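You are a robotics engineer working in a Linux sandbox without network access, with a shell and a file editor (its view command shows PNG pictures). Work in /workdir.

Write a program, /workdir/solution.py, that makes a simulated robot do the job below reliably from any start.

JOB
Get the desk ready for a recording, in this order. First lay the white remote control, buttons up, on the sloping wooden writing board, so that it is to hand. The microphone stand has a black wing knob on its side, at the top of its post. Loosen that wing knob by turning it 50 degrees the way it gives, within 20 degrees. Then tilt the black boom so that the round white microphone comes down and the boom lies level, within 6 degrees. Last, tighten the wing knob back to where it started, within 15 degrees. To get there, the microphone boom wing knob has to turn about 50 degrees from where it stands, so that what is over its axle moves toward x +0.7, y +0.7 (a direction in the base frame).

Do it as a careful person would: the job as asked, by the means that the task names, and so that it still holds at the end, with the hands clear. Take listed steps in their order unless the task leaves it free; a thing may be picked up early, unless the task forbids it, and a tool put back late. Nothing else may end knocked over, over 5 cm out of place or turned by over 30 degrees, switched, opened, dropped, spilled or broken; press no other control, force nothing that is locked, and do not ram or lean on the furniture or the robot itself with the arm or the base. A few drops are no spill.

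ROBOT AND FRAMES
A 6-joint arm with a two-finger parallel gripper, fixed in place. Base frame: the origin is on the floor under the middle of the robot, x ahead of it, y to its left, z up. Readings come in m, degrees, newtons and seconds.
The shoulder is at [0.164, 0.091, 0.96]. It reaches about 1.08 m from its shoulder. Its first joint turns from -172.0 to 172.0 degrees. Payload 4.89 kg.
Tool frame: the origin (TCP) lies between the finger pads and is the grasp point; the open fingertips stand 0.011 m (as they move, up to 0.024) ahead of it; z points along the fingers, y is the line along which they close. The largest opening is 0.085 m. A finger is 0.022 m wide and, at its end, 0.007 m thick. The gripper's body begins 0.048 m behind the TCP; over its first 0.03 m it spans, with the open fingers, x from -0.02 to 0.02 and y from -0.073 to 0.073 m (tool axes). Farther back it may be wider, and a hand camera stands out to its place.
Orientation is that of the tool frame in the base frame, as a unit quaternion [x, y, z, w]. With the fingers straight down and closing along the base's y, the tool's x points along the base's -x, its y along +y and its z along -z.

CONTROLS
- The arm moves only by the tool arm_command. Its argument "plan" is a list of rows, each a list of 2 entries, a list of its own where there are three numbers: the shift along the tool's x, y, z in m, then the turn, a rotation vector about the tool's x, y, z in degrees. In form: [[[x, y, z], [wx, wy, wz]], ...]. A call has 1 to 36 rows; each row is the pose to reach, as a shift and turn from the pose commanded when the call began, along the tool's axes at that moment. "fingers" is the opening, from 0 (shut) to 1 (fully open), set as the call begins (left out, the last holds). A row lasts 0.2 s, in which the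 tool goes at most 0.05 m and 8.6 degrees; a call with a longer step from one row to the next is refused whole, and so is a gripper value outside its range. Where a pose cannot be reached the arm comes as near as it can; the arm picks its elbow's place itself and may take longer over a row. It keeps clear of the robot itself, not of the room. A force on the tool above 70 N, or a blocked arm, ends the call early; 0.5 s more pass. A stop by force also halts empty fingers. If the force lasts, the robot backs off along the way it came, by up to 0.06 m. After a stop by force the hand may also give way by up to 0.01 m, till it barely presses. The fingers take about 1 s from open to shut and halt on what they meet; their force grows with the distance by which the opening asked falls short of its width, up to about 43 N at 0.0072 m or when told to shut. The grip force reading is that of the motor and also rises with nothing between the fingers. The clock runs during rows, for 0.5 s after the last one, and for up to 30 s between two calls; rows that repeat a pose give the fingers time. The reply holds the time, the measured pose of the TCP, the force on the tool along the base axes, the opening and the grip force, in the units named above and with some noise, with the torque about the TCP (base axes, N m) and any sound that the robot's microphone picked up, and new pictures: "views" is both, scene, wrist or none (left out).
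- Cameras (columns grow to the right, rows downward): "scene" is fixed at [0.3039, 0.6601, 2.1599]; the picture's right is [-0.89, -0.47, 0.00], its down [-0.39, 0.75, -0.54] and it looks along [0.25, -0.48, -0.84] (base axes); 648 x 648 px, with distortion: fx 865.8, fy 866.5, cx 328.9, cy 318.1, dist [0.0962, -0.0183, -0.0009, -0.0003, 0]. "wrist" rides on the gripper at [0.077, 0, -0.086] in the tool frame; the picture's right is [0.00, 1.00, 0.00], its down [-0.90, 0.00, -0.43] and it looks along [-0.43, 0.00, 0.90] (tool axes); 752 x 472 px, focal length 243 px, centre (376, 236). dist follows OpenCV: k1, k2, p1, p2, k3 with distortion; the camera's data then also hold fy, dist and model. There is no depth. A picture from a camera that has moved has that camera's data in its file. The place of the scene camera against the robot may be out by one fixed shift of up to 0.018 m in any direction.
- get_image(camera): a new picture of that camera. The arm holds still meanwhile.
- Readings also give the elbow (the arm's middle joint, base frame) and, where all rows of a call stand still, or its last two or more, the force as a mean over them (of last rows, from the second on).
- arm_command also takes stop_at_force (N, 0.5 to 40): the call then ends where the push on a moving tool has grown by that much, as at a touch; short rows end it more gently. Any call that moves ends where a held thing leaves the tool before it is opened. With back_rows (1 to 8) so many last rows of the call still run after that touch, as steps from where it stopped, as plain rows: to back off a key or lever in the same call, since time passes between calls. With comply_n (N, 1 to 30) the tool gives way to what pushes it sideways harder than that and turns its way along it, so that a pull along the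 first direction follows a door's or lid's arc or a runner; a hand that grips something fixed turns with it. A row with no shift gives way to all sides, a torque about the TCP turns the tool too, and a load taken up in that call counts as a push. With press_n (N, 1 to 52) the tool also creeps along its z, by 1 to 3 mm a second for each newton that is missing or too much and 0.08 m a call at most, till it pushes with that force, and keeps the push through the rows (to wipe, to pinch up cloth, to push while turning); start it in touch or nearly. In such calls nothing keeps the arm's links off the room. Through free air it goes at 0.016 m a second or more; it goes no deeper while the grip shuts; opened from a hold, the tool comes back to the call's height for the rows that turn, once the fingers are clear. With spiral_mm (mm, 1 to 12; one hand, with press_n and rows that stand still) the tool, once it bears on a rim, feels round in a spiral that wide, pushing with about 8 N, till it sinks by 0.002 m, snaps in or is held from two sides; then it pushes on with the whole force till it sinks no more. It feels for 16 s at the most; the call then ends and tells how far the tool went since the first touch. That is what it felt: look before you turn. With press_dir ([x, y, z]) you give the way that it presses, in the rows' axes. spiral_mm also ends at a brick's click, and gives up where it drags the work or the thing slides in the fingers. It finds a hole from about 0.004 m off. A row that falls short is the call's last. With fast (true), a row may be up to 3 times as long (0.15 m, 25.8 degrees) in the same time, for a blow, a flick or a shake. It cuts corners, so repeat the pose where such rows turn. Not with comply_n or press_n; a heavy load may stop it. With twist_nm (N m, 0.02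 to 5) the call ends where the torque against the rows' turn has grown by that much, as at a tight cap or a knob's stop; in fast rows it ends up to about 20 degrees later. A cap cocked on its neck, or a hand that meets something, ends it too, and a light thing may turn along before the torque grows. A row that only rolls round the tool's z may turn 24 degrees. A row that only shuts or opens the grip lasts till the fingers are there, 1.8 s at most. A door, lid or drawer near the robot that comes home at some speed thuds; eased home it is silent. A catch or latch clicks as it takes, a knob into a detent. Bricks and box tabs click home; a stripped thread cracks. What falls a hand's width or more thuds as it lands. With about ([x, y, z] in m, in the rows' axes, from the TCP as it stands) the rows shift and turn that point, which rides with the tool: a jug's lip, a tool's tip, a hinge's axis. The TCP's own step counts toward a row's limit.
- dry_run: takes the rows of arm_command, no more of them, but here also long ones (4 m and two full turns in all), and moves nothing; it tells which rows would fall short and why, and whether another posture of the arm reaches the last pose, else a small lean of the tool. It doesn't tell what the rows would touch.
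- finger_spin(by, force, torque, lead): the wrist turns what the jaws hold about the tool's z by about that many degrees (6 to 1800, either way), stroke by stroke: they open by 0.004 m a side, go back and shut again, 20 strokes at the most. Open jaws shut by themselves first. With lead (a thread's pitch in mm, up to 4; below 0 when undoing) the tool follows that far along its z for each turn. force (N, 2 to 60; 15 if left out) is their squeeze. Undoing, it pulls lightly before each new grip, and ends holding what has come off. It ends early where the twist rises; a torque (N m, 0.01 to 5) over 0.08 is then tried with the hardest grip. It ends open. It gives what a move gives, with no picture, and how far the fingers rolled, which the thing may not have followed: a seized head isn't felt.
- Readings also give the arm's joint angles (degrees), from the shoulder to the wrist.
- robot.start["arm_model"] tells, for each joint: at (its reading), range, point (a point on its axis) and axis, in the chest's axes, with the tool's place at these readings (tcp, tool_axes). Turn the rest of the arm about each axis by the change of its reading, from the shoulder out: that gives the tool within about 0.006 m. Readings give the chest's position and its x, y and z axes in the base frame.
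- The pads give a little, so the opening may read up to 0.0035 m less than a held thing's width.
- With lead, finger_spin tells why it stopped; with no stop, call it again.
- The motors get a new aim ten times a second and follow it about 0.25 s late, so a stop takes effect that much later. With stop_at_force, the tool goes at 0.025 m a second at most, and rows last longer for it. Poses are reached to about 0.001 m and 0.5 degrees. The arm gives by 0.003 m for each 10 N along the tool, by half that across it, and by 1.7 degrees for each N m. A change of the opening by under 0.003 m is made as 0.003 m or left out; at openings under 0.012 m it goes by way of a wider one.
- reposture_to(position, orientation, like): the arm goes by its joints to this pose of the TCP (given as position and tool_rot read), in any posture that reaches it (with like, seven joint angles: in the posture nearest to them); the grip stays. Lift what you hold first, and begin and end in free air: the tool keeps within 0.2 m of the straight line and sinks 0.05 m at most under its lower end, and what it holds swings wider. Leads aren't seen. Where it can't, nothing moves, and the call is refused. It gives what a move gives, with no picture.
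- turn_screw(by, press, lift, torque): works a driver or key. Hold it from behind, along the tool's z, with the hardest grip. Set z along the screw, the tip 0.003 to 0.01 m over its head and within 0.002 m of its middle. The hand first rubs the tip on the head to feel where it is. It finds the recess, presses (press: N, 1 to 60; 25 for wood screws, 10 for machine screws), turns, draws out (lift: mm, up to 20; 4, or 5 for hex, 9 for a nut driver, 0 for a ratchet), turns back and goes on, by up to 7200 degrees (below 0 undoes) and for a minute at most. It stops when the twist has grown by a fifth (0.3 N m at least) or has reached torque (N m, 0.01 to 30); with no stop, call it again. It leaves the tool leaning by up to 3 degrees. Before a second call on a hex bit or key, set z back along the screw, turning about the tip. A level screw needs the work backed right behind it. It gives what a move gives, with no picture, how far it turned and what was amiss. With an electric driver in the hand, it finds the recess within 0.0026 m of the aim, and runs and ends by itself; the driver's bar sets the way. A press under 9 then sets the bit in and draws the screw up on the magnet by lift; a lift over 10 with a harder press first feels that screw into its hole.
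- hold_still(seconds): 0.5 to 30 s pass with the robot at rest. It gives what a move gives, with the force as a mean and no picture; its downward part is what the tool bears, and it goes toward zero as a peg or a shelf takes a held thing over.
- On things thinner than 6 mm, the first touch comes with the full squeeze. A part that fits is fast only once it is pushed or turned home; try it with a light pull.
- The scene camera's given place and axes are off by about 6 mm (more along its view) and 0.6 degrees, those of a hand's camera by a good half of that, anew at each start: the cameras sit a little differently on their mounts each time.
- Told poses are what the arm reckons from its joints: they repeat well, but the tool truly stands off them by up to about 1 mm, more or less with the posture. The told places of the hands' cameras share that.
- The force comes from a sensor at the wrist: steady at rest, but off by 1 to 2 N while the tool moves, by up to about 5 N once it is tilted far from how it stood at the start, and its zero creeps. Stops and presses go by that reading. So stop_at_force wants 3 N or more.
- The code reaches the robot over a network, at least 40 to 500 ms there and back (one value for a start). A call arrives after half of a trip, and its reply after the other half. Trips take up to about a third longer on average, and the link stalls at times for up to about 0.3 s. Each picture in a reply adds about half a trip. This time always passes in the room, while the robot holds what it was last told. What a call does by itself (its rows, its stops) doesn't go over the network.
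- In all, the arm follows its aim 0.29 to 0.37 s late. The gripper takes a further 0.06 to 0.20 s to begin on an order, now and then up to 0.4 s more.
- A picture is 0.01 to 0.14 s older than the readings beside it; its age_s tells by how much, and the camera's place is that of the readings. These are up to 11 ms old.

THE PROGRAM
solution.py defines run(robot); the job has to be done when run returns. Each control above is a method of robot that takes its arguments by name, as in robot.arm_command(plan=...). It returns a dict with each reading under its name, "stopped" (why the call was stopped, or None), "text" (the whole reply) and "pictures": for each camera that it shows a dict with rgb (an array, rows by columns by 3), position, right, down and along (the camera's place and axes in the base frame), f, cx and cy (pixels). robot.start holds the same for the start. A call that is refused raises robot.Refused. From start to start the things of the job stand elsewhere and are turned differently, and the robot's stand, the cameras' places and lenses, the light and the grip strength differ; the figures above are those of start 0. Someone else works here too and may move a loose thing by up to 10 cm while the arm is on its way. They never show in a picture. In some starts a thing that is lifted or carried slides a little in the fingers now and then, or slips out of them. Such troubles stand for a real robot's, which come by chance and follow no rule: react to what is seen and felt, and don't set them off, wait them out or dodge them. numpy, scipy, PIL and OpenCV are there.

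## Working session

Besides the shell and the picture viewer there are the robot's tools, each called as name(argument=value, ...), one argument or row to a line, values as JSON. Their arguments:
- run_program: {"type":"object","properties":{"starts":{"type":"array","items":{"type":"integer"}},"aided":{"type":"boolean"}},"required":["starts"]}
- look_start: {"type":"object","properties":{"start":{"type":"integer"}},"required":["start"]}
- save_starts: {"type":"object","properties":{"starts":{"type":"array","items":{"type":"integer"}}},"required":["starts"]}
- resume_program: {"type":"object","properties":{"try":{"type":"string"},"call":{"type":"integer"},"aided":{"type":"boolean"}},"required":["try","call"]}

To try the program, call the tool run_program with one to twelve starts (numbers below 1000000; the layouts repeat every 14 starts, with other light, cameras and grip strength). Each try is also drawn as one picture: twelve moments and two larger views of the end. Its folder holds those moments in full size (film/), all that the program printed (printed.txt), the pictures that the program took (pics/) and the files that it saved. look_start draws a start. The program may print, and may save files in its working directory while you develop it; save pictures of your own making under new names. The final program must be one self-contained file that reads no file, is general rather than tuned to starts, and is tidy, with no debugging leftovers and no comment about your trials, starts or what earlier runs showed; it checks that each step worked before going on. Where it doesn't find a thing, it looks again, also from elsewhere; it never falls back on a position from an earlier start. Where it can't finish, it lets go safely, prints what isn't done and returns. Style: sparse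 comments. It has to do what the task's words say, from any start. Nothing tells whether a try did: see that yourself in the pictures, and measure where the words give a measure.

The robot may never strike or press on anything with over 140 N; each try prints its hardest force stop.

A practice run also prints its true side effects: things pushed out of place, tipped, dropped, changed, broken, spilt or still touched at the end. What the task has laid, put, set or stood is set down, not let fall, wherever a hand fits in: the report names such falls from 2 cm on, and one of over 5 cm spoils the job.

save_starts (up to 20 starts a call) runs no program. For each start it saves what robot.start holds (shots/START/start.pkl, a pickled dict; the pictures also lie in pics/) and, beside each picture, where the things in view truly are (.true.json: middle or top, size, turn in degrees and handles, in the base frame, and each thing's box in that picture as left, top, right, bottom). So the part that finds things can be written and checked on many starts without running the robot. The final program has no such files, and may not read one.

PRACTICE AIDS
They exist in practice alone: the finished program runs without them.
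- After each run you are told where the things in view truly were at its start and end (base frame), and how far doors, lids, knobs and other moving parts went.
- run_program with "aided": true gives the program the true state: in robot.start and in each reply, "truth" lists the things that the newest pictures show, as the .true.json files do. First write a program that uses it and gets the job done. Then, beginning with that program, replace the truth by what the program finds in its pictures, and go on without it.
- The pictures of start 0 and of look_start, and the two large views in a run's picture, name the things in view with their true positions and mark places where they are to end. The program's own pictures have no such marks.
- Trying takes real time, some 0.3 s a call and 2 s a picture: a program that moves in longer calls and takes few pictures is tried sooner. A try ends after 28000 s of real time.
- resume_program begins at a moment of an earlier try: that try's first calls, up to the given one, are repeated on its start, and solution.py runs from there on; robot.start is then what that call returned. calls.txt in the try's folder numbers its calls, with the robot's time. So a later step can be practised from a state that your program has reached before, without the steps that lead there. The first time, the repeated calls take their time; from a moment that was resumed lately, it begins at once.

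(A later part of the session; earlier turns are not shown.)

View /workdir/dev/o.png

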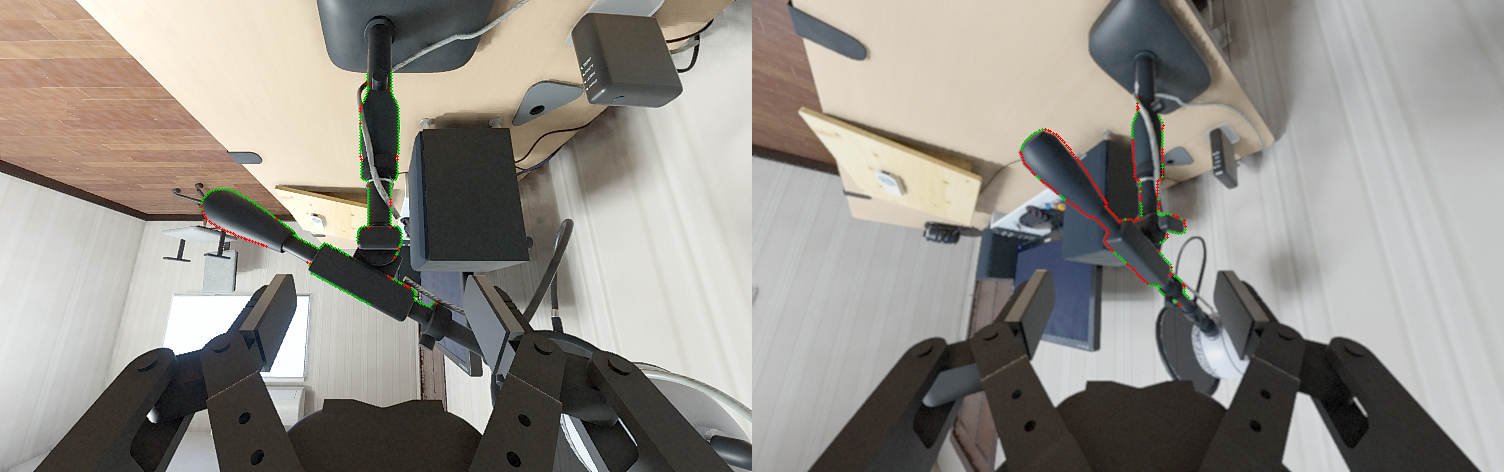

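```bash
cd /workdir/dev && cat build.sh && wc -l parts/*.py && cat parts/a_vision.py
```

```text
cd /workdir/dev; cat parts/a_vision.py parts/b_motion.py > sol.py
if [ "$1" = final ]; then cp sol.py ../solution.py; else cat sol.py parts/c_record.py > ../solution.py; fi
python3 -m pyflakes sol.py 2>/dev/null; python3 -c "import sol"
  465 parts/a_vision.py
  442 parts/b_motion.py
   41 parts/c_record.py
   16 parts/d_drop.py
  964 total
"""Lays the remote control on the writing board, then levels the microphone boom.

Things are found by fitting the outlines of simple shapes to the wrist camera's pictures.
Shapes are given in mm, everything else in m and degrees.
"""
import copy
import itertools

import cv2
import numpy as np
from scipy.spatial.transform import Rotation

X, Y, UP = np.eye(3)
STROKE = .085
CAMERA_MOUNT = np.array([.077, 0, -.086])
KNOB_TURN = 50
KNOB_HEADING = 45  # where the top of the knob goes as it is loosened


class Failure(Exception):
    pass


# Geometry

def unit(v):
    return np.asarray(v, float) / np.linalg.norm(v)


def rotation(vector):
    return cv2.Rodrigues(np.radians(np.asarray(vector, float)))[0]


def rotation_vector(matrix):
    return np.degrees(Rotation.from_matrix(matrix).as_rotvec())


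def attitude(yaw, pitch=0, roll=0):
    return rotation(UP * yaw) @ rotation(Y * pitch) @ rotation(X * roll)


def angles(matrix):
    return Rotation.from_matrix(matrix).as_euler('ZYX', degrees=True)


def lean(heading, angle):
    """Fingers down, their tips swung out toward the heading, the camera behind them."""
    return attitude(heading, 180 - angle)


def grid(*axes):
    return np.stack(np.meshgrid(*axes, indexing='ij'), -1).reshape(-1, len(axes))


def span(middle, reach, step):
    n = round(reach / step)
    return middle + step * np.arange(-n, n + 1)


# Shapes

def box(centre, half, radius=0):
    bulge = [unit(d) for d in itertools.product((0, .5, 1), repeat=3) if max(d) == 1]
    corner = np.array(half) - radius + radius * np.array(bulge if radius else bulge[:1])
    return (centre + grid(*[(-1, 1)] * 3)[:, None] * corner).reshape(-1, 3) / 1000


def slab(half, radius, axis, low, high):
    t = np.radians(np.arange(0, 91, 22.5))
    corner = np.array(half) - radius + radius * np.c_[np.cos(t), np.sin(t)]
    rim = (grid((-1, 1), (-1, 1))[:, None] * corner).reshape(-1, 2)
    return np.vstack([np.insert(rim, axis, h, 1) for h in (low, high)]) / 1000


def lathe(axis, *profile):
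    t = np.linspace(0, 2 * np.pi, 24, endpoint=False)
    rings = [np.c_[np.full(24, s), r * np.cos(t), r * np.sin(t)] for s, r in profile]
    return np.roll(np.vstack(rings), axis, 1) / 1000


class Thing:
    """Convex parts at a pose. Each part names the map in which it stands out, if any."""
    shape = []
    maps = []
    merged = True

    def __init__(self, pose):
        self.pose = np.array(pose, float)
        self.place = self.pose[:3]
        self.axes = self.frame()

    def frame(self):
        return attitude(*self.pose[3:6])

    def at(self, point):
        return self.place + np.asarray(point) @ self.axes.T

    def local(self, point):
        return (point - self.place) @ self.axes

    def parts(self):
        return [self.at(part) for part in self.shape]


class Pads(Thing):
    shape = ([slab((10.7, 25), 4.9, 1, s * 42.6, s * 51.4) - UP * .0141 for s in (-1, 1)]
             + [box((0, s * 53, -19), (13, 8, 13)) for s in (-1, 1)]
             + [box((0, s * 47, -38), (14, 6, 13)) for s in (-1, 1)])
    maps = ['dark'] * 2 + [None] * 4
    pairs = np.array([[(x, s * 44, z), (x, s * 41, z)] for s in (-1, 1) for x, z in (
        (-10.7, -18), (-10.7, -10), (-10.7, -2), (-10.7, 5), (-5, 10.9), (0, 10.9), (5, 10.9))]
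                     ).transpose(1, 0, 2) / 1000


class Board(Thing):
    """Origin in the middle of the top, x along it, y up the slope."""
    half = np.array([.2145, .15])
    height = .0415
    slope = 10
    shape = [box((0, 0, -7), (214.5, 150, 7), 2)]
    maps = ['pine']
    rim = np.array([(x, y, 0) for x, y in grid(span(0, 1, .125), span(0, 1, .125))
                    if (abs(x) == 1) != (abs(y) == 1)])
    pairs = rim * [*half, 0] + np.trunc(rim) * [[[-.02]], [[.025]]]

    def covers(self, points, margin):
        return (np.abs(self.local(points)[..., :2]) < self.half + margin).all(-1)

    def level_at(self, points):
        normal = self.axes[:, 2]
        return points[..., 2] - (points - self.place) @ normal / normal[2]


class Remote(Thing):
    """Origin in the middle of the underside, the keypad toward -x."""
    width = .041
    outline = [(-69, 8), (-66, 14.5), (-60, 19), (-52, 20.6), (62, 18.6), (67, 16.5), (69, 12)]
    shape = [np.array([(x, s * y, z) for x, y in outline for s in (-1, 1) for z in (11, 14)]) / 1000,
             lathe(2, (15.5, 1)) * [29, 17.3, 1] - X * .0335]
    maps = ['pale', 'keypad']
    merged = False
    pairs = np.array([[(x, s * 9, 15), (x, s * 33, 8)] for x in (-55, -30, 0, 30, 55) for s in (-1, 1)]
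                     + [[(s * 57, y, 15), (s * 83, y, 8)] for s in (-1, 1) for y in (-8, 8)]
                     ).transpose(1, 0, 2) / 1000
    footprint = grid(span(0, .07, .035), (-.021, .021), (0,))


class Stand(Thing):
    """Pose: pivot, heading, boom tilt, knob angle. x is toward the microphone, y the knob's axle."""
    height = .272
    knob = np.array([0, .0303, 0])
    knob_length = .031
    shaft_origin = np.array([0, -.0017, .0327])
    shaft_axes = attitude(-4.3, -2.2)
    boom = [lathe(0, (-144.7, 4.4), (-142.4, 11.7), (-134.4, 16), (-122, 16), (-100, 14.1), (-70, 9.8)),
            lathe(0, (-70, 7), (118, 7)), box((0, 0, 0), (42, 12.8, 12.9), 3.7),
            lathe(0, (60.5, 13), (73.4, 13)), lathe(2, (0, 5), (25, 5)) + X * .064,
            lathe(0, (118, 11), (200, 11)), box((-1, 0, -18), (17, 6, 10))]
    wing = box((0, 0, 0), (15.5, 5.7, 7.5), 4.1) + knob
    post = [lathe(1, (-12, 15.9), (12, 15.9)), lathe(2, (-70, 9.7), (0, 9.7)),
            lathe(2, (-65.4, 16.4), (-132, 19), (-160, 10.9)), lathe(2, (-245, 11.9), (-160, 11.9)),
            lathe(1, (0, 4), (26, 4)), slab((90, 59), 28, 2, -272, -250) + X * .0254]
    maps = ['dark'] * 4 + [None] * 3 + ['dark'] * 5 + [None] * 2
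    wing_part = 7
    post_pairs = np.array(
        [[(0, 0, z), (35 * x, 35 * y, z)] for z in (-50, -100, -135, -190)
         for x, y in ((1, 0), (-1, 0), (0, 1), (0, -1))]
        + [[(25 + 65 * x, 38 * y, -250), (25 + 112 * x, 80 * y, -265)]
           for x, y in grid((-1, 0, 1), (-1, 0, 1)) if x or y]).transpose(1, 0, 2) / 1000
    boom_pairs = np.array([[(x, 0, 0), (x, s * 32, 0)] for s in (-1, 1)
                           for x in (-130, -110, -85, -55, -25, 25, 67, 125)]).transpose(1, 0, 2) / 1000

    def __init__(self, pose):
        super().__init__(pose)
        self.heading, self.tilt, self.turned = self.pose[3:]
        self.axle = self.axes[:, 1]
        self.shaft = self.axes @ rotation(-Y * self.tilt) @ self.shaft_axes

    def frame(self):
        return attitude(self.pose[3])

    def on_boom(self, points):
        return self.at(rotation(-Y * self.tilt) @ self.shaft_origin) + points @ self.shaft.T

    def parts(self):
        wing = self.wing @ rotation(Y * self.turned).T
        return [self.on_boom(part) for part in self.boom] + [self.at(part) for part in [wing] + self.post]


# Vision

def tool_pose(reply):
    return np.array(reply['position'], float), Rotation.from_quat(reply['tool_rot']).as_matrix()


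class View:
    """A wrist picture as feature maps, scaled so that a clear edge is a step of about 1."""

    def __init__(self, reply):
        picture = reply['pictures']['wrist']
        self.tcp, self.tool = tool_pose(reply)
        self.origin = self.tcp + self.tool @ CAMERA_MOUNT
        self.axes = np.c_[picture['right'], picture['down'], picture['along']]
        self.focal, self.centre = picture['f'], np.array([picture['cx'], picture['cy']])
        r, g, b = cv2.split(cv2.GaussianBlur(np.asarray(picture['rgb'], np.float32), (0, 0), .7))
        grey = (r + g + b) / 3
        yellow = cv2.GaussianBlur(g - (r + b) / 2, (0, 0), .8)
        warmth = cv2.GaussianBlur(r - b, (0, 0), .8)
        hue = np.clip(yellow / (np.abs(warmth) + 20), 0, .3) * np.clip(warmth, 0, 15) / 4.5
        glare = np.clip((g - 238) / 14, 0, 1)
        self.unmasked = {'dark': -grey / 70, 'ink': -np.log(r + 10) / .7,
                         'keypad': (120 - r) / 70, 'pale': np.maximum(2 * b - r, 0) / 90,
                         'pine': yellow / (grey + 120) / .09 + 1.5 * np.maximum(hue, glare)}
        hidden = self.gripper_mask(grey.shape, reply['grip_width'])
        self.maps = {name: m if name in Remote.maps else np.where(hidden, np.float32('nan'), m)
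                     for name, m in self.unmasked.items()}

    def gripper_mask(self, size, opening):
        def pixels(points):
            return self.project(self.tcp + points @ self.tool.T, np.zeros(6))[0].astype(np.int32)

        mask = np.zeros(size, np.uint8)
        for side in (-1, 1):
            finger = box((0, side * (opening * 500 + 8), -12), (12, 8, 28 if opening > .08 else 36))
            cv2.fillConvexPoly(mask, cv2.convexHull(pixels(finger)), 1)
        mask[pixels(UP * .006)[1] + 25:] = 1
        return cv2.dilate(mask, np.ones((25, 25), np.uint8)) > 0

    def in_tool_frame(self):
        view = copy.copy(self)
        view.origin, view.axes, view.maps = CAMERA_MOUNT, self.tool.T @ self.axes, self.unmasked
        return view

    def project(self, points, mount_error):
        local = ((points - self.origin) @ self.axes - mount_error[:3]) @ rotation(mount_error[3:])
        return self.focal * local[..., :2] / np.maximum(local[..., 2:], 1e-3) + self.centre, local[..., 2]

    def sample(self, name, pixels):
        """NaN where the picture ends or the gripper is in the way."""
        flat = np.clip(pixels, -9, 9999).astype(np.float32).reshape(len(pixels), -1, 2)
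        return cv2.remap(self.maps[name], flat, None, cv2.INTER_LINEAR,
                         borderValue=np.nan).reshape(pixels.shape[:-1])


def outward_normals(polygon):
    sides = np.roll(polygon, -1, 0) - polygon
    lengths = np.linalg.norm(sides, axis=1) + 1e-9
    return np.c_[sides[:, 1], -sides[:, 0]] / lengths[:, None], lengths


class Trace:
    """Points along a thing's outline in one view, each with its distance to the nearest edge."""

    def __init__(self, thing, view, mount_error, radius):
        self.view = view
        hulls, first = {}, 0
        for n, part in enumerate(thing.parts()):
            pixels, depth = view.project(part, mount_error)
            if depth.min() > .015:
                corners = cv2.convexHull(pixels.astype(np.float32), returnPoints=False)[:, 0]
                hulls[n] = corners + first, pixels[corners], *outward_normals(pixels[corners])
            first += len(part)
        rows = [np.zeros((0, 7))]
        for n, (corners, polygon, normals, lengths) in hulls.items():
            if thing.maps[n] is None:
                continue
            ends = np.cumsum(lengths)
            along = np.arange(.5, ends[-1], max(3, ends[-1] / 400))
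            if not len(along):
                continue
            i = np.searchsorted(ends, along)
            j = (i + 1) % len(corners)
            share = 1 - (ends[i] - along) / lengths[i]
            pixels = polygon[i] + share[:, None] * (polygon[j] - polygon[i])
            offset, seen = self.edges(thing.maps[n], pixels, normals[i], radius)
            for m, (_, other, other_normals, _) in hulls.items():
                if thing.merged and m != n:
                    outside = (pixels + 2 * normals[i]) @ other_normals.T - (other * other_normals).sum(1)
                    seen &= outside.max(1) > .5
            rows.append(np.c_[np.full(len(i), n), corners[i], corners[j], share, normals[i], offset][seen])
        rows = np.vstack(rows)
        self.part, self.first, self.second = rows[:, :3].T.astype(int)
        self.share, self.normals, self.offset = rows[:, 3:4], rows[:, 4:6], rows[:, 6]

    def edges(self, name, pixels, normals, radius):
        steps = np.arange(-radius - 2.5, radius + 2.6, .5)
        lines = pixels[:, None] + steps[:, None] * normals[:, None]
        sideways = (normals[:, ::-1] * [-1, 1])[:, None]
        profile = sum(self.view.sample(name, lines + k * sideways) for k in (-1, 0, 1)) / 3
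        inside, outside, steps = profile[:, :-10], profile[:, 10:], steps[5:-5]
        drop = np.nan_to_num(profile[:, 3:-7] - profile[:, 7:-3])
        before, here, after = drop[:, :-2], drop[:, 1:-1], drop[:, 2:]
        peak = ((here > .14) & (here >= before) & (here >= after)
                & (inside - outside > .28 * np.abs(outside))[:, 1:-1])
        steps = steps[1:-1]
        merit = np.where(peak, np.sqrt(np.abs(here)) * np.exp(-.5 * (steps / radius) ** 2), 0)
        exact = steps + .25 * np.clip((before - after) / np.minimum(before - 2 * here + after, -1e-6), -1, 1)
        offset = exact[np.arange(len(pixels)), merit.argmax(1)]
        return np.where(peak.any(1), offset, np.nan), np.isfinite(profile).all(1)

    def shifts(self, corners, mount_error):
        first, second = (self.view.project(corners[k], mount_error)[0] for k in (self.first, self.second))
        return ((first + self.share * (second - first)) * self.normals).sum(1)

    def hits(self, part=None):
        hit = np.abs(self.offset) < 1.2
        return hit if part is None else hit[self.part == part]


class Eye:
    """Finds things in views, and learns how the camera really sits on the hand."""

    def __init__(self):
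        self.mount_error = np.zeros(6)

    def agreement(self, thing, views, part=None):
        hits = np.concatenate([Trace(thing, v, self.mount_error, 2).hits(part) for v in views])
        return hits.sum() / max(len(hits), 15)

    def fit(self, thing, views, spread, radii, mount_spread=(0, 0)):
        """The pose, near that of the thing given, at which its outline lies on the pictures' edges."""
        kind = type(thing)
        prior = np.r_[self.mount_error, thing.pose]
        spread = np.r_[np.repeat(mount_spread, 3), spread]
        probes = np.diag(spread)[spread > 0]
        state = np.zeros(len(probes))
        for radius in radii:
            x = prior + state @ probes
            nearby = [(np.vstack(kind(y[6:]).parts()), y[:6]) for y in [x, *(x + probes / 1000)]]
            slopes, offsets = [], []
            for view in views:
                trace = Trace(kind(x[6:]), view, x[:6], radius)
                found = np.isfinite(trace.offset)
                shifts = np.array([trace.shifts(*case)[found] for case in nearby])
                slopes.append((shifts[1:] - shifts[0]).T * 1000)
                offsets.append(trace.offset[found])
            slopes, offsets = np.vstack(slopes), np.concatenate(offsets)
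            step, scale = np.zeros(len(state)), max(.5, radius / 4)
            for _ in range(6):
                weights = (1 + ((offsets - slopes @ step) / scale) ** 2) ** -1.5 / (2.5 * scale) ** 2
                step = np.linalg.solve(np.eye(len(state)) + slopes.T @ (slopes * weights[:, None]),
                                       slopes.T @ (weights * offsets) - state)
            state += step
        x = prior + state @ probes
        return kind(x[6:]), x[:6]

    def best_fit(self, guesses, views, spread, radii):
        fits = [self.fit(guess, views, spread, radii)[0] for guess in guesses]
        return max(fits, key=lambda thing: self.agreement(thing, views))

    def calibrate(self, views):
        """Learns the mount error from the open fingers; False unless both of them stand out."""
        views = [view.in_tool_frame() for view in views]
        pads, trials = Pads(np.zeros(6)), []
        self.mount_error = np.zeros(6)
        places = grid(*[span(0, .016, .001)] * 3)
        likely = self.candidates(views, 'ink', Pads.pairs, places, [pads.axes], 3, .005)
        shifts = [-shift @ views[0].axes for shift, _ in likely] + [UP * z for z in (0, -.008, .008)]
        for shift in shifts:
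            self.mount_error = np.r_[shift, 0, 0, 0]
            self.mount_error = self.fit(pads, views, np.zeros(6), (10, 8, 6, 4, 3, 2, 2), (.003, .3))[1]
            scores = [max(self.agreement(pads, [view], part) for view in views) for part in (0, 1)]
            trials.append((scores, self.mount_error))
        scores, self.mount_error = max(trials, key=lambda trial: sum(trial[0]))
        return min(scores) > .4 and sum(scores) > 1.1

    def contrast(self, views, name, pairs, places, attitudes):
        """For each attitude and place, how much the inner point of each pair outshines the outer one."""
        scores = np.zeros((len(attitudes), len(places)))
        for (n, axes), view, i in itertools.product(enumerate(attitudes), views, range(0, len(places), 4000)):
            points = places[i:i + 4000, None, None] + pairs @ axes.T
            values = view.sample(name, view.project(points, self.mount_error)[0])
            scores[n, i:i + 4000] += np.nan_to_num(np.clip(values[:, 0] - values[:, 1], -1, 1)).mean(1)
        return scores / len(views)

    def candidates(self, views, name, pairs, places, attitudes, count, apart=.05):
        scores = self.contrast(views, name, pairs, places, attitudes)
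        for _ in range(count if len(places) else 0):
            n, i = np.unravel_index(scores.argmax(), scores.shape)
            yield places[i], attitudes[n]
            scores[:, np.linalg.norm(places - places[i], axis=1) < apart] = -1

    def find_stand(self, views, tilt, turned):
        places = grid(span(.7, .42, .012), span(0, .72, .012), span(1, .1, .02))
        rough = self.contrast(views, 'ink', Stand.post_pairs, places, [attitude(KNOB_HEADING)])[0]
        places = places[np.argsort(-rough)[:3000]]
        boom_pairs = Stand([0, 0, 0, 0, tilt, 0]).on_boom(Stand.boom_pairs)
        pairs = np.concatenate([Stand.post_pairs, boom_pairs], 1)
        attitudes = [attitude(yaw) for yaw in span(KNOB_HEADING, 48, 6)]
        for place, axes in self.candidates(views, 'ink', pairs, places, attitudes, 3):
            guesses = [Stand([*place, yaw, tilt, turned]) for yaw in span(angles(axes)[0], 14, 7)]
            stand = self.best_fit(guesses, views, (.015, .015, .02, 6, 5, 0), (10, 8, 6, 4, 3, 2, 2))
            if self.agreement(stand, views) > .5:
                return stand
        return None

    def find_board(self, views, desk):
        places = grid(span(.8, .5, .02), span(0, .8, .02), [desk + Board.height])
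        attitudes = [attitude(yaw) for yaw in range(0, 180, 6)]
        for place, axes in self.candidates(views, 'pine', Board.pairs, places, attitudes, 2):
            guesses = [Board([*place, angles(axes)[0] + end, 0, Board.slope]) for end in (0, 180)]
            board = self.best_fit(guesses, views, (.03, .03, .001, 6, .3, .5), (14, 12, 9, 6, 4, 3, 2, 2))
            if self.agreement(board, views) > .55:
                return board
        return None

    def sees_board(self, view, board):
        board = self.fit(board, [view], (.004, .004, .001, 1, .3, .3), (10, 7, 5, 3, 2))[0]
        return self.agreement(board, [view]) > .8

    def remote_agreement(self, remote, view):
        """Of the body and of the keypad, which shows that the buttons are up."""
        return [self.agreement(remote, [view], part) for part in (0, 1)]

    def find_remote(self, view, desk, board, last=None):
        """Flat on the desk or the board, or propped on its edge; near where it was last, if that is given."""
        def fits(place, axes, spread, rounds):
            radius = view.focal * .012 / np.linalg.norm(place - view.origin)
            for end in (0, 180):
                remote = Remote([*place, *angles(axes @ attitude(end))])
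                for _ in range(rounds):
                    remote = self.fit(remote, [view], spread, np.geomspace(max(radius, 4), 2, 8).round())[0]
                scores = self.remote_agreement(remote, view)
                if min(scores) > .35:
                    yield sum(scores) - .1 * rounds, remote

        def guesses(places, attitudes, count, apart):
            return self.candidates([view], 'pale', Remote.pairs, places, attitudes, count, apart)

        middle, reach = ((.75, 0), (.45, .7)) if last is None else (last.place, (.13, .13))
        places = grid(span(middle[0], reach[0], .008), span(middle[1], reach[1], .008), [desk])
        edge = places[board.covers(places, .08) & ~board.covers(places, -.02)] + UP * .02
        places[:, 2] = np.where(board.covers(places, 0), board.level_at(places), desk)
        found = []
        for place, axes in guesses(places, [attitude(yaw) for yaw in range(0, 180, 10)], 3, .05):
            if board.covers(place, 0):
                axes = board.axes @ attitude(-board.pose[3]) @ axes
            found += fits(place, axes, (.01, .01, .004, 8, 3, 2), 1)
        propped = list(guesses(edge, [board.axes @ attitude(yaw, -16) for yaw in range(0, 360, 10)], 2, .012))
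        if last is not None and board.covers(last.place, .08):
            propped.append((last.place, last.axes))
        for (place, axes), roll in itertools.product(propped, (0, -10, 10)):
            found += fits(place, axes @ attitude(0, 0, roll), (.01, .01, .01, 8, 8, 8), 2)
        return max(found, key=lambda case: case[0])[1] if found else None

    def follow_remote(self, view, remote):
        """The remote anew, if it has at most slid or swung a little between the fingers."""
        guesses = [Remote([*remote.place, *angles(remote.axes @ attitude(0, swing))]) for swing in (0, -12, 12)]
        remote = self.best_fit(guesses, [view], (.004, .004, .004, 1.5, 6, 1), (24, 16, 11, 8, 5, 3, 2, 2))
        return remote if min(self.remote_agreement(remote, view)) > .25 else None

    def follow_stand(self, views, stand):
        """The stand anew, or None if the views do not all show it about where it was."""
        stand, mount_error = self.fit(stand, views, (.004, .004, .002, 3, 4, 0),
                                      (14, 10, 8, 5, 3, 2, 2), (.0004, .12) if len(views) > 3 else (0, 0))
        if min(self.agreement(stand, [view]) for view in views) < .35:
            return None
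        self.mount_error = mount_error
        return stand

    def read_knob(self, views, stand):
        trials = [Stand([*stand.pose[:5], angle]) for angle in span(stand.turned, 88, 8)]
        stand = max(trials, key=lambda s: self.agreement(s, views, Stand.wing_part))
        stand = self.fit(stand, views, (.001, .001, .001, 1, 1, 10), (3, 2, 2))[0]
        return stand if self.agreement(stand, views, Stand.wing_part) > .5 else None
```

```bash
cd /workdir/dev && cat parts/b_motion.py
```

```text
# Motion

class Arm:
    def __init__(self, robot):
        self.robot = robot
        self.take(robot.start)

    def take(self, reply):
        self.reply = reply
        self.tcp, self.tool = self.aim = tool_pose(reply)

    def rows(self, poses):
        origin, axes = self.aim
        return [[((place - origin) @ axes).tolist(), rotation_vector(axes.T @ tool).tolist()]
                for place, tool in poses]

    def reaches(self, *poses):
        return not self.robot.dry_run(plan=self.rows(poses)).get('would fall short')

    def follow(self, poses, loaded=False, opening=None, **options):
        """Runs through the poses; False if stopped. Under load the arm stands off what it was told."""
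        if opening is not None:
            options['fingers'] = opening / STROKE
        views = options.pop('views', 'none')
        for i in range(0, len(poses), 36):
            part = poses[i:i + 36]
            last = i + 36 >= len(poses)
            self.take(self.robot.arm_command(plan=self.rows(part), views=views if last else 'none', **options))
            if self.reply['stopped']:
                return False
            if loaded:
                self.aim = part[-1]
        return True

    def go(self, place, tool=None, step=.04, **options):
        origin, axes = self.aim
        turn = np.zeros(3) if tool is None else rotation_vector(axes.T @ tool)
        n = int(np.ceil(max(1, np.linalg.norm(place - origin) / step, np.linalg.norm(turn) / 7)))
        shares = [k / n for k in range(1, n + 1)] + [1, 1]
        return self.follow([(origin + (place - origin) * s, axes @ rotation(turn * s)) for s in shares], **options)

    def view(self):
        if 'wrist' not in self.reply.get('pictures', {}):
            self.follow([self.aim], views='wrist')
        return View(self.reply)

    def look(self, place, tool=None, **options):
        self.go(place, tool, views='wrist', **options)
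        return self.view()

    def set_fingers(self, opening, **options):
        self.follow([self.aim] * 3, opening=opening, **options)

    def holds(self, width):
        return abs(self.reply['grip_width'] - width) < .005

    def back_off(self, distance):
        self.go(self.tcp - self.tool[:, 2] * distance)

    def swung(self, pose, pivot, axis, angle):
        turn = rotation(axis * angle)
        return pivot + turn @ (pose[0] - pivot), turn @ pose[1]


# The job

class Job:
    LOOKOUTS = [(.6, -.17, 25), (.53, .08, 30), (.42, .16, 50), (.48, -.08, 5), (.58, -.3, -10)]
    LOOKOUT_HEIGHT = 1.28
    GRIP_LEAN = 20
    FINGER_REACH = .023
    REMOTE_OPENING = .064

    def __init__(self, robot):
        self.arm = Arm(robot)
        self.eye = Eye()
        self.overview = []
        self.stand = self.board = self.desk = self.knob_start = None
        self.carrying = self.at_side = False

    # Looking

    def rise(self):
        """Up, and from far out also toward the robot, clear of everything on the desk."""
        tcp = self.arm.tcp
        if np.linalg.norm(tcp[:2]) > .75 and tcp[2] < .9:
            self.arm.go(tcp * [.93, .93, 1] + UP * .12)
        elif tcp[2] < self.LOOKOUT_HEIGHT - .05:
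            self.arm.go(np.r_[tcp[:2], min(self.LOOKOUT_HEIGHT, tcp[2] + .2)])

    def search(self, name, find, fresh=True):
        """Looks over the desk from one place after another till find(views) gives the thing."""
        if fresh or not self.overview:
            self.overview = []
            self.rise()
        for x, y, heading in self.LOOKOUTS * 2:
            if len(self.overview) == 2:
                thing = find(self.overview)
                if thing is not None:
                    return thing
            view = self.arm.look(np.array([x, y, self.LOOKOUT_HEIGHT]), lean(heading, 15), opening=STROKE)
            self.overview = self.overview[-1:] + [view]
        raise Failure(f'cannot find the {name}')

    def survey(self):
        self.rise()
        views = []
        for x, y, heading in self.LOOKOUTS:
            views.append(self.arm.look(np.array([x, y, self.LOOKOUT_HEIGHT]), lean(heading + 20, -22),
                                       opening=STROKE))
            if self.eye.calibrate(views):
                break
        self.stand = self.search('microphone stand', lambda views: self.eye.find_stand(views, 20, 0))
        self.desk = self.stand.place[2] - Stand.height

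    def find_board_and_remote(self, fresh):
        def find(views):
            self.board = self.eye.find_board(views, self.desk)
            return self.board and self.eye.find_remote(views[-1], self.desk, self.board)

        return self.search('writing board, or the remote with its buttons up', find, fresh)

    # The remote

    def is_laid(self, remote):
        return (self.board.covers(remote.at(Remote.footprint), -.01).all()
                and abs(self.board.local(remote.place)[2]) < .01
                and remote.axes[:, 2] @ self.board.axes[:, 2] > np.cos(np.radians(6)))

    def lay_remote(self, fresh=False):
        remote = None
        for _ in range(8):
            if remote is None:
                remote = self.find_board_and_remote(fresh)
                fresh = True
            if self.is_laid(remote):
                return
            remote, gripped = self.grip_remote(remote)
            if gripped:
                remote = self.look_back(self.carry(remote))
        raise Failure('the remote does not come to lie on the board')

    def grip_pose(self, remote):
        outward = remote.axes[:2, 0] @ remote.place[:2] > 0
        tool = remote.axes @ lean(0 if outward else 180, self.GRIP_LEAN)
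        return remote.at(UP * .0065) - tool[:, 2] * self.FINGER_REACH, tool

    def grip_remote(self, remote):
        """Comes down on the remote by stages. Gives the remote as last seen, and whether it is held."""
        arm = self.arm
        for height, leeway, guard in ((.085, .02, {}), (.028, .007, {'stop_at_force': 5})):
            place, tool = self.grip_pose(remote)
            view = arm.look(place + remote.axes[:, 2] * height, tool, opening=self.REMOTE_OPENING, **guard)
            seen = self.eye.find_remote(view, self.desk, self.board, remote)
            if seen is None or np.linalg.norm(seen.place - remote.place) > leeway or self.is_laid(seen):
                arm.go(place + remote.axes[:, 2] * .1)
                return seen, False
            remote = seen
        place, tool = self.grip_pose(remote)
        arm.go(place, tool, step=.003, stop_at_force=4)
        if arm.tcp[2] < place[2] + .004:
            arm.set_fingers(0, views='wrist')
            seen = self.eye.follow_remote(arm.view(), remote)
            if seen is not None and arm.holds(Remote.width):
                self.carrying = True
                return seen, True
            arm.set_fingers(self.REMOTE_OPENING)
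        return self.look_back(remote), False

    def look_back(self, remote):
        """Lifts the open hand away and looks for the remote about where it was left."""
        arm = self.arm
        arm.go(arm.tcp + UP * .05)
        heading = np.degrees(np.arctan2(arm.tool[1, 2], arm.tool[0, 2]))
        view = arm.look(arm.tcp + attitude(heading) @ [-.08, 0, .1], lean(heading, 20), opening=STROKE)
        if not self.eye.sees_board(view, self.board):
            return None
        return self.eye.find_remote(view, self.desk, self.board, remote)

    def hand_for(self, remote, place, axes):
        """The pose of the hand that brings the held remote to a place and attitude."""
        turn = axes @ remote.axes.T
        return place + turn @ (self.arm.tcp - remote.place), turn @ self.arm.tool

    def choose_spot(self, remote):
        """Along the board, in its lower half, and as near its middle as the arm reaches with ease."""
        board = self.board
        side = -np.sign(board.axes[:2, 0] @ board.place[:2])
        along_hand = np.sign(remote.axes[:, 0] @ -self.arm.tool[:, 0])
        axes = board.axes @ attitude(0 if along_hand == -side else 180)
        for share in np.linspace(0, 1, 6):
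            spot = board.at([side * .115 * share, -.05 - .035 * share, 0])
            place, tool = self.hand_for(remote, spot, axes)
            if self.arm.reaches((place + unit(place * [1, 1, 0]) * .015 + UP * .01, tool)):
                break
        return Remote([*spot, *angles(axes)])

    def clear_height(self, place, axes):
        """The least height at which the remote and the fingers pass over the desk and the board."""
        points = place + (Remote.footprint * [1.2, 2, 1]) @ axes.T
        over = self.board.covers(points, .01)
        needed = np.where(over, self.board.level_at(points) + .011, self.desk + .012)
        return place[2] + (needed - points[:, 2]).max()

    def waypoint(self, remote, goal):
        """The way leads over the lower half of the board's end, where the remote need not be lifted far."""
        here, there = self.board.local(remote.place), self.board.local(goal.place)
        if abs(here[0]) > Board.half[0] + .06 > abs(there[0]) and here[1] > -.015:
            return self.board.at([np.sign(here[0]) * (Board.half[0] + .1), -.04, 0])
        return goal.place

    def hop(self, remote, goal, spare):
        """One short, low stretch of the way; False if the remote met something."""
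        way = (self.waypoint(remote, goal) - remote.place) * [1, 1, 0]
        share = min(1, .11 / max(np.linalg.norm(way), 1e-6))
        turn = rotation_vector(goal.axes @ remote.axes.T)
        stages = [(remote.place + way * s, rotation(turn * s) @ remote.axes) for s in np.linspace(0, share, 5)]
        height = max(self.clear_height(*stage) for stage in stages) + spare
        place, axes = stages[-1]
        end = self.hand_for(remote, np.r_[place[:2], height], axes)
        if height > remote.place[2] + .002:
            self.arm.go(self.arm.tcp + UP * (height - remote.place[2]), step=.01)
            if not self.arm.holds(Remote.width):
                return True
        return self.arm.go(*end, step=.02, stop_at_force=7, views='wrist')

    def set_down(self, remote, goal):
        """Lowers the remote till it rests on something; False if nothing is there to bear it."""
        arm = self.arm
        place, tool = self.hand_for(remote, goal.place, goal.axes)
        depth, touched = .009, np.inf
        for _ in range(6):
            free = arm.go(place - UP * depth, tool, step=.002, stop_at_force=4)
            if not arm.holds(Remote.width):
                return True
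            if not free:
                if abs(arm.tcp[2] - place[2]) < .006 or arm.tcp[2] > touched - .002:
                    return True
                touched = arm.tcp[2]
            elif goal.place[2] - depth < self.desk - .008:
                break
            else:
                depth = goal.place[2] - self.desk + .009
        arm.go(place + UP * .015, step=.01)
        return False

    def carry(self, remote):
        """Takes the held remote onto the board, or else back to where it lay, and lets go there."""
        arm, source = self.arm, remote
        goal, spare = self.choose_spot(remote), 0
        for hops in range(24):
            if not arm.holds(Remote.width):
                break
            expected = remote.at(Remote.footprint)
            remote = self.eye.follow_remote(arm.view(), remote) or remote
            if hops >= 12:
                goal = source
            if goal is not source and np.abs(remote.at(Remote.footprint) - expected).max() > .006:
                goal = self.choose_spot(remote)
            tcp, tool = arm.tcp, arm.tool
            if np.linalg.norm((goal.place - remote.place)[:2]) > .008:
                if not self.hop(remote, goal, spare):
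                    spare = min(spare + .015, .045)
            elif self.set_down(remote, goal):
                break
            else:
                goal = source
            turn = arm.tool @ tool.T
            remote = Remote([*arm.tcp + turn @ (remote.place - tcp), *angles(turn @ remote.axes)])
        else:
            raise Failure('found no place to set the remote down')
        arm.set_fingers(self.REMOTE_OPENING)
        self.carrying = False
        return remote

    # The stand

    def viewpoints(self):
        stand = self.stand
        side = lean(stand.heading - 90, 50)
        return [(stand.at([0, .03, .16]), lean(stand.heading, 0)),
                (stand.at([-.08, .12, .1]), lean(stand.heading, 30)),
                (stand.at([-.11, .08, .075]), lean(stand.heading - 45, 50)),
                (stand.at(Stand.knob) - side[:, 2] * .07, side)]

    def measure_stand(self, from_side):
        """Goes round the stand, from above to the knob's side or back; False if it is not there."""
        views = []
        for n in (3, 2, 1, 0) if from_side else (0, 1, 2, 3):
            views.append(self.arm.look(*self.viewpoints()[n], opening=STROKE))
            stand = self.eye.follow_stand(views, self.stand)
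            if stand is None:
                return False
            self.stand = stand
        stand = self.eye.read_knob(views, self.stand)
        self.stand = stand or self.stand
        return stand is not None

    def approach_stand(self):
        """From afar to the knob's side, with the stand measured."""
        for _ in range(4):
            view = self.arm.look(self.stand.at([-.13, -.08, .24]), lean(self.stand.heading, 0), opening=STROKE)
            if self.eye.follow_stand([view], self.stand) and self.measure_stand(from_side=False):
                return
            self.stand = self.search('microphone stand', lambda views: self.eye.find_stand(
                views, self.stand.tilt, self.stand.turned))
        raise Failure('cannot make out the microphone stand and its knob')

    def inspect(self, from_side):
        """Measures the stand; tells whether the hand ends at the knob's side or above the boom."""
        if self.measure_stand(from_side):
            return not from_side
        self.rise()
        self.approach_stand()
        return True

    def set_knob(self, angle, tolerance):
        for _ in range(4):
            if abs(self.stand.turned - angle) < tolerance:
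                return
            if not self.at_side:
                self.at_side = self.inspect(from_side=False)
            self.turn_knob(angle)
            self.at_side = self.inspect(from_side=True)
        if abs(self.stand.turned - angle) >= tolerance:
            raise Failure(f'the knob stands {abs(self.stand.turned - angle):.0f} degrees off')

    def turn_knob(self, angle):
        """Takes the wing by its two ends, slanting from above, and swings the hand round its axle."""
        arm, stand = self.arm, self.stand
        knob = stand.at(Stand.knob)
        for slant in (50, 44, 38, 32):
            tool = lean(stand.heading - 90, slant)
            grip = knob - tool[:, 2] * .013, tool
            sweep = [arm.swung(grip, knob, stand.axle, a) for a in np.linspace(stand.turned, angle, 11)]
            before, after = [(place - axes[:, 2] * .05, axes) for place, axes in (sweep[0], sweep[-1])]
            if arm.reaches(before, *sweep, after):
                break
        else:
            raise Failure('the knob is out of reach')
        view = arm.look(*before, opening=.052)
        seen = self.eye.follow_stand([view], stand)
        if seen is None or np.linalg.norm(seen.place - stand.place) > .004:
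            return
        if arm.go(*sweep[0], stop_at_force=5):
            arm.set_fingers(0)
            if arm.holds(Stand.knob_length):
                steps = np.linspace(0, angle - stand.turned, 17)[1:]
                poses = [arm.swung(arm.aim, knob, stand.axle, a) for a in steps]
                if arm.follow(poses + poses[-1:] * 2, loaded=True, twist_nm=1):
                    self.stand = Stand([*stand.pose[:5], angle])
            arm.set_fingers(.05)
        arm.back_off(.06)

    def loosen_knob(self):
        self.approach_stand()
        self.at_side = True
        self.knob_start = self.stand.turned
        self.set_knob(self.knob_start + KNOB_TURN, 9)

    def tighten_knob(self):
        self.set_knob(self.knob_start + 1, 7)

    def level_boom(self):
        for _ in range(4):
            if abs(self.stand.tilt) < 2.5:
                return
            if abs(self.stand.turned - self.knob_start - KNOB_TURN) > 15:
                self.set_knob(self.knob_start + KNOB_TURN, 9)
            if self.at_side:
                self.at_side = self.inspect(from_side=True)
                continue
            self.tilt_boom()
            self.at_side = self.inspect(from_side=False)
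        if abs(self.stand.tilt) >= 2.5:
            raise Failure(f'the boom stands {self.stand.tilt:.0f} degrees off level')

    def tilt_boom(self):
        """Grips the rod over the stand's foot, where a push cannot tip it, and leads it down."""
        arm, stand = self.arm, self.stand
        tool = stand.shaft @ lean(0, 0)
        rod = stand.on_boom(X * .095)
        view = arm.look(rod - tool[:, 2] * .07, tool, opening=.042)
        seen = self.eye.follow_stand([view], stand)
        if seen is None or np.linalg.norm(seen.on_boom(X * .095) - rod) > .004:
            return
        if arm.go(rod - tool[:, 2] * .012, tool, stop_at_force=5):
            arm.set_fingers(0)
            if arm.holds(.014):
                self.lead_boom()
            arm.set_fingers(.04)
        arm.back_off(.08)

    def lead_boom(self):
        arm, stand = self.arm, self.stand

        def elevation():
            x, _, z = stand.local(arm.tcp)
            return np.degrees(np.arctan2(z, x))

        grip, offset = arm.aim, stand.tilt - elevation()
        tilt, give = stand.tilt, .002
        for _ in range(14):
            goal = max(tilt - 4, 0)
            place, tool = arm.swung(grip, stand.place, stand.axle, stand.tilt - goal)
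            moved = arm.go(place - UP * give, tool, step=.003, loaded=True, stop_at_force=22)
            if not arm.holds(.014):
                break
            tilt = elevation() + offset
            if tilt < .8 or not moved or np.linalg.norm(arm.reply['wrist_force']) > 28:
                break
            give = np.clip(give + .08 * np.radians(tilt - goal), 0, .009)
        self.stand = Stand([*stand.pose[:4], tilt, stand.turned])

    def let_go(self):
        arm = self.arm
        if self.carrying:
            arm.go(arm.tcp - UP * .1, step=.002, stop_at_force=4)
        if arm.reply['grasp_force'] > 5:
            arm.set_fingers(min(STROKE, arm.reply['grip_width'] + .022))
            arm.back_off(.06)
        self.rise()


def run(robot):
    job = Job(robot)
    steps = [('find the desk and the stand', job.survey),
             ('lay the remote on the board', job.lay_remote),
             ('loosen the wing knob', job.loosen_knob),
             ('level the boom', job.level_boom),
             ('tighten the wing knob', job.tighten_knob),
             ('check that the remote still lies on the board', lambda: job.lay_remote(fresh=True))]
    for n, (_, step) in enumerate(steps):
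        try:
            step()
        except (Failure, robot.Refused) as reason:
            print(f'Stopped: {reason}. Not done:', '; '.join(name for name, _ in steps[n:]))
            job.let_go()
            return
    print('The remote lies on the board, the boom is level and the knob is tight.')
```

```bash
cd /workdir/dev && cat parts/c_record.py && cat t14.py && cat rl.py && cat t2.py | head -40 && cat scan.py
```

```text
# ---- development recorder (not part of the final program)
import pickle, sys, time, traceback
_run = run
def run(robot):
    log, lines = [], []
    def where():
        f = sys._getframe(2); names = []
        while f:
            if f.f_code.co_name not in ('follow', 'go', 'look', 'call', 'run', '<module>', '<lambda>', 'wrapped'): names.append(f.f_code.co_name)
            if f.f_code.co_name == 'run': break
            f = f.f_back
        return '<'.join(names[:2])
    class Spy:
        Refused = robot.Refused; start = robot.start
        def __getattr__(s, name):
            def call(**k):
                r = getattr(robot, name)(**k); w = where()
                if name == 'dry_run': lines.append(f"  dry {w} {'short' if r.get('would fall short') else 'ok'}"); return r
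                d = {a: b for a, b in r.items() if a not in ('scene', 'wrist')}; d['tag'] = w; log.append(d)
                lines.append(f"{len(log)-1} t{r['t']:.0f} {w} p{r['position']} F{r['wrist_force']} w{r['grip_width']} {r['grasp_force']} {'PIC' if r.get('pictures') else ''} {(r['stopped'] or '')[:60]} {[x for x in r['text'].splitlines() if 'sound' in x or 'heard' in x] or ''}")
                return r
            return call
    def spy(name):
        f = getattr(Eye, name)
        if hasattr(f, 'orig'): f = f.orig
        def wrapped(s, v, *a, **k):
            r = f(s, v, *a, **k); vs = v if isinstance(v, list) else [v]
            if name == 'calibrate': lines.append(f"    calibrate {r} {np.round(s.mount_error * ([1e3] * 3 + [1] * 3), 1).tolist()} {[round(float(s.agreement(Pads(np.zeros(6)), [vs[-1].in_tool_frame()], p)), 2) for p in (0, 1)]}"); return r
            if name == 'sees_board': lines.append(f'    sees_board {r}'); return r
            lines.append(f"    {name} " + ('None' if r is None else f"{np.round(r.pose[:3], 4).tolist()} {np.round(r.pose[3:], 1).tolist()} {[round(float(s.agreement(r, [x])), 2) for x in vs]}" + (f" wing {s.agreement(r, vs, 7):.2f} cal {np.round(s.mount_error * ([1e3] * 3 + [1] * 3), 1).tolist()}" if name == 'read_knob' else '')))
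            return r
        wrapped.orig = f; setattr(Eye, name, wrapped)
    for n in ('calibrate', 'find_stand', 'find_board', 'find_remote', 'sees_board', 'follow_remote', 'follow_stand', 'read_knob'): spy(n)
    try: _run(Spy())
    finally:
        open('lines.txt', 'w').write('\n'.join(lines) + '\n')
        for d in log:
            for c in d.get('pictures', {}).values(): c['rgb'] = cv2.imencode('.webp', np.asarray(c['rgb']), [cv2.IMWRITE_WEBP_QUALITY, 101])[1]
        pickle.dump(log, open('log.pkl', 'wb'))
import sol,rl,dr,re,numpy as np,cv2
from t2 import calof
from PIL import Image
np.set_printoptions(precision=4,suppress=True,linewidth=200)
ims=[]
for st,idx,pose in((4013,(18,19,20,21),[0.6205,0.2638,0.9801,44.6,24.9,0]),(12101,(21,22,23),[0.5858,0.3,0.9782,44.8,25.1,0])):
    L=rl.load(st);E=sol.Eye();E.mount_error,t=calof(st)
    V=[sol.View(L[i]) for i in idx];s0=sol.Stand(pose);print([round(float(E.agreement(s0,[v])),2) for v in V])
    s,m=E.fit(s0,V,(.004,.004,.002,3,4,0),(14,10,8,5,3,2,2),(.0004,.12) if len(V)>3 else (0,0));E.mount_error=m
    print(s.pose,m,[round(float(E.agreement(s,[v])),2) for v in V])
    ims.append(dr.draw(sol,E,L[idx[-1]]['pictures']['wrist']['rgb'],V[-1],[s],1,.6))
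Image.fromarray(np.hstack(ims)).save('o.png')
import pickle,glob,cv2,numpy as np
def load(n):
    L=pickle.load(open(sorted(glob.glob(f'/workdir/runs/*_start{n}/log.pkl'))[-1],'rb'))
    for d in L:
        for c in d.get('pictures',{}).values():
            if np.ndim(c['rgb'])<3:c['rgb']=cv2.imdecode(c['rgb'],1)
    return L
import sol,rl,re,glob,numpy as np,sys
np.set_printoptions(precision=1,suppress=True,linewidth=200)
def calof(st):
    t=open(sorted(glob.glob(f'/workdir/runs/*_start{st}/lines.txt'))[-1]).read()
    c=eval(re.findall(r'calibrate \w+ (\[.*?\])',t)[-1]);return np.array(c)*([1e-3]*3+[1]*3),t
def one(st):
    out=[]
    L=rl.load(st);E=sol.Eye();E.mount_error,t=calof(st)
    ls=t.splitlines();rem=None;last=None;held=None
    for l in ls:
        m=re.match(r'(\d+) t',l)
        if m:last=int(m[1]);continue
        if l.strip().startswith('find_remote ['):
            a=re.findall(r'\[.*?\]',l);rem=sol.Remote(eval(a[0])+eval(a[1]));held=None
        if l.strip().startswith('follow_remote'):
            v=sol.View(L[last]);tcp,tool=sol.tool_pose(L[last])
            pred=rem
            if L[last]['grip_width']<.045:
                if held is None:held=tcp,tool
                T=tool@held[1].T;pred=sol.Remote([*tcp+T@(rem.place-held[0]),*sol.angles(T@rem.axes)])
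            f=E.fit(pred,[v],(.004,.004,.004,1.5,6,1),(24,16,11,8,5,3,2,2))[0]
            g=E.fit(pred,[v],(.001,.001,.0005,1,.5,.5),(5,3,2,2))[0]
            ag=lambda r:[round(float(E.agreement(r,[v],p)),2) for p in(0,1)]
            out.append(f"{st} {last} {L[last]['tag'][:8]} pred {ag(pred)} tight {ag(g)} {pred.local(g.place)*1e3} wide {ag(f)} {pred.local(f.place)*1e3} {sol.rotation_vector(pred.axes.T@f.axes)}")
    return out
if __name__=='__main__':
    from multiprocessing import Pool
    for o in Pool(2).map(one,[int(a) for a in sys.argv[1:]]):print('\n'.join(o[:9]))
import re,glob,sys,numpy as np
for f in sorted(glob.glob(f'/workdir/runs/{sys.argv[1]}*/lines.txt')):
    T=open(f).read().splitlines();mins={};odd=[];F=0;last=''
    for l in T:
        s=l.strip();w=s.split()
        if w[0].isdigit():
            last=w[0]+' '+w[2];f3=eval(re.search(r'F(\[.*?\])',l)[1]);F=max(F,np.linalg.norm(f3))
            if 'stopped' in l and not w[2].startswith('set_down'):odd.append(last+' '+l[l.index('stopped'):][:42])
            elif np.linalg.norm(f3)>6.5 and not w[2].startswith(('lead_boom','set_fingers<tilt','set_fingers<turn','turn_knob')):odd.append(last+f' F{f3}')
        elif w[0]!='dry':
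            if w[1] in('None','False'):odd.append(last+' '+w[0]+' '+w[1])
            elif w[0] not in('sees_board','calibrate'):
                a=eval(re.findall(r'\[.*?\]',l)[2]);mins[w[0]]=min(mins.get(w[0],1),min(a))
                if w[0]=='read_knob':mins['wing']=min(mins.get('wing',1),float(re.search(r'wing (\S+)',l)[1]))
    print(f.split('/')[-2][9:],f'Fmax {F:.0f}',' '.join(f'{k.replace("follow","fo").replace("find","fi")}:{v}' for k,v in mins.items()),odd)
```

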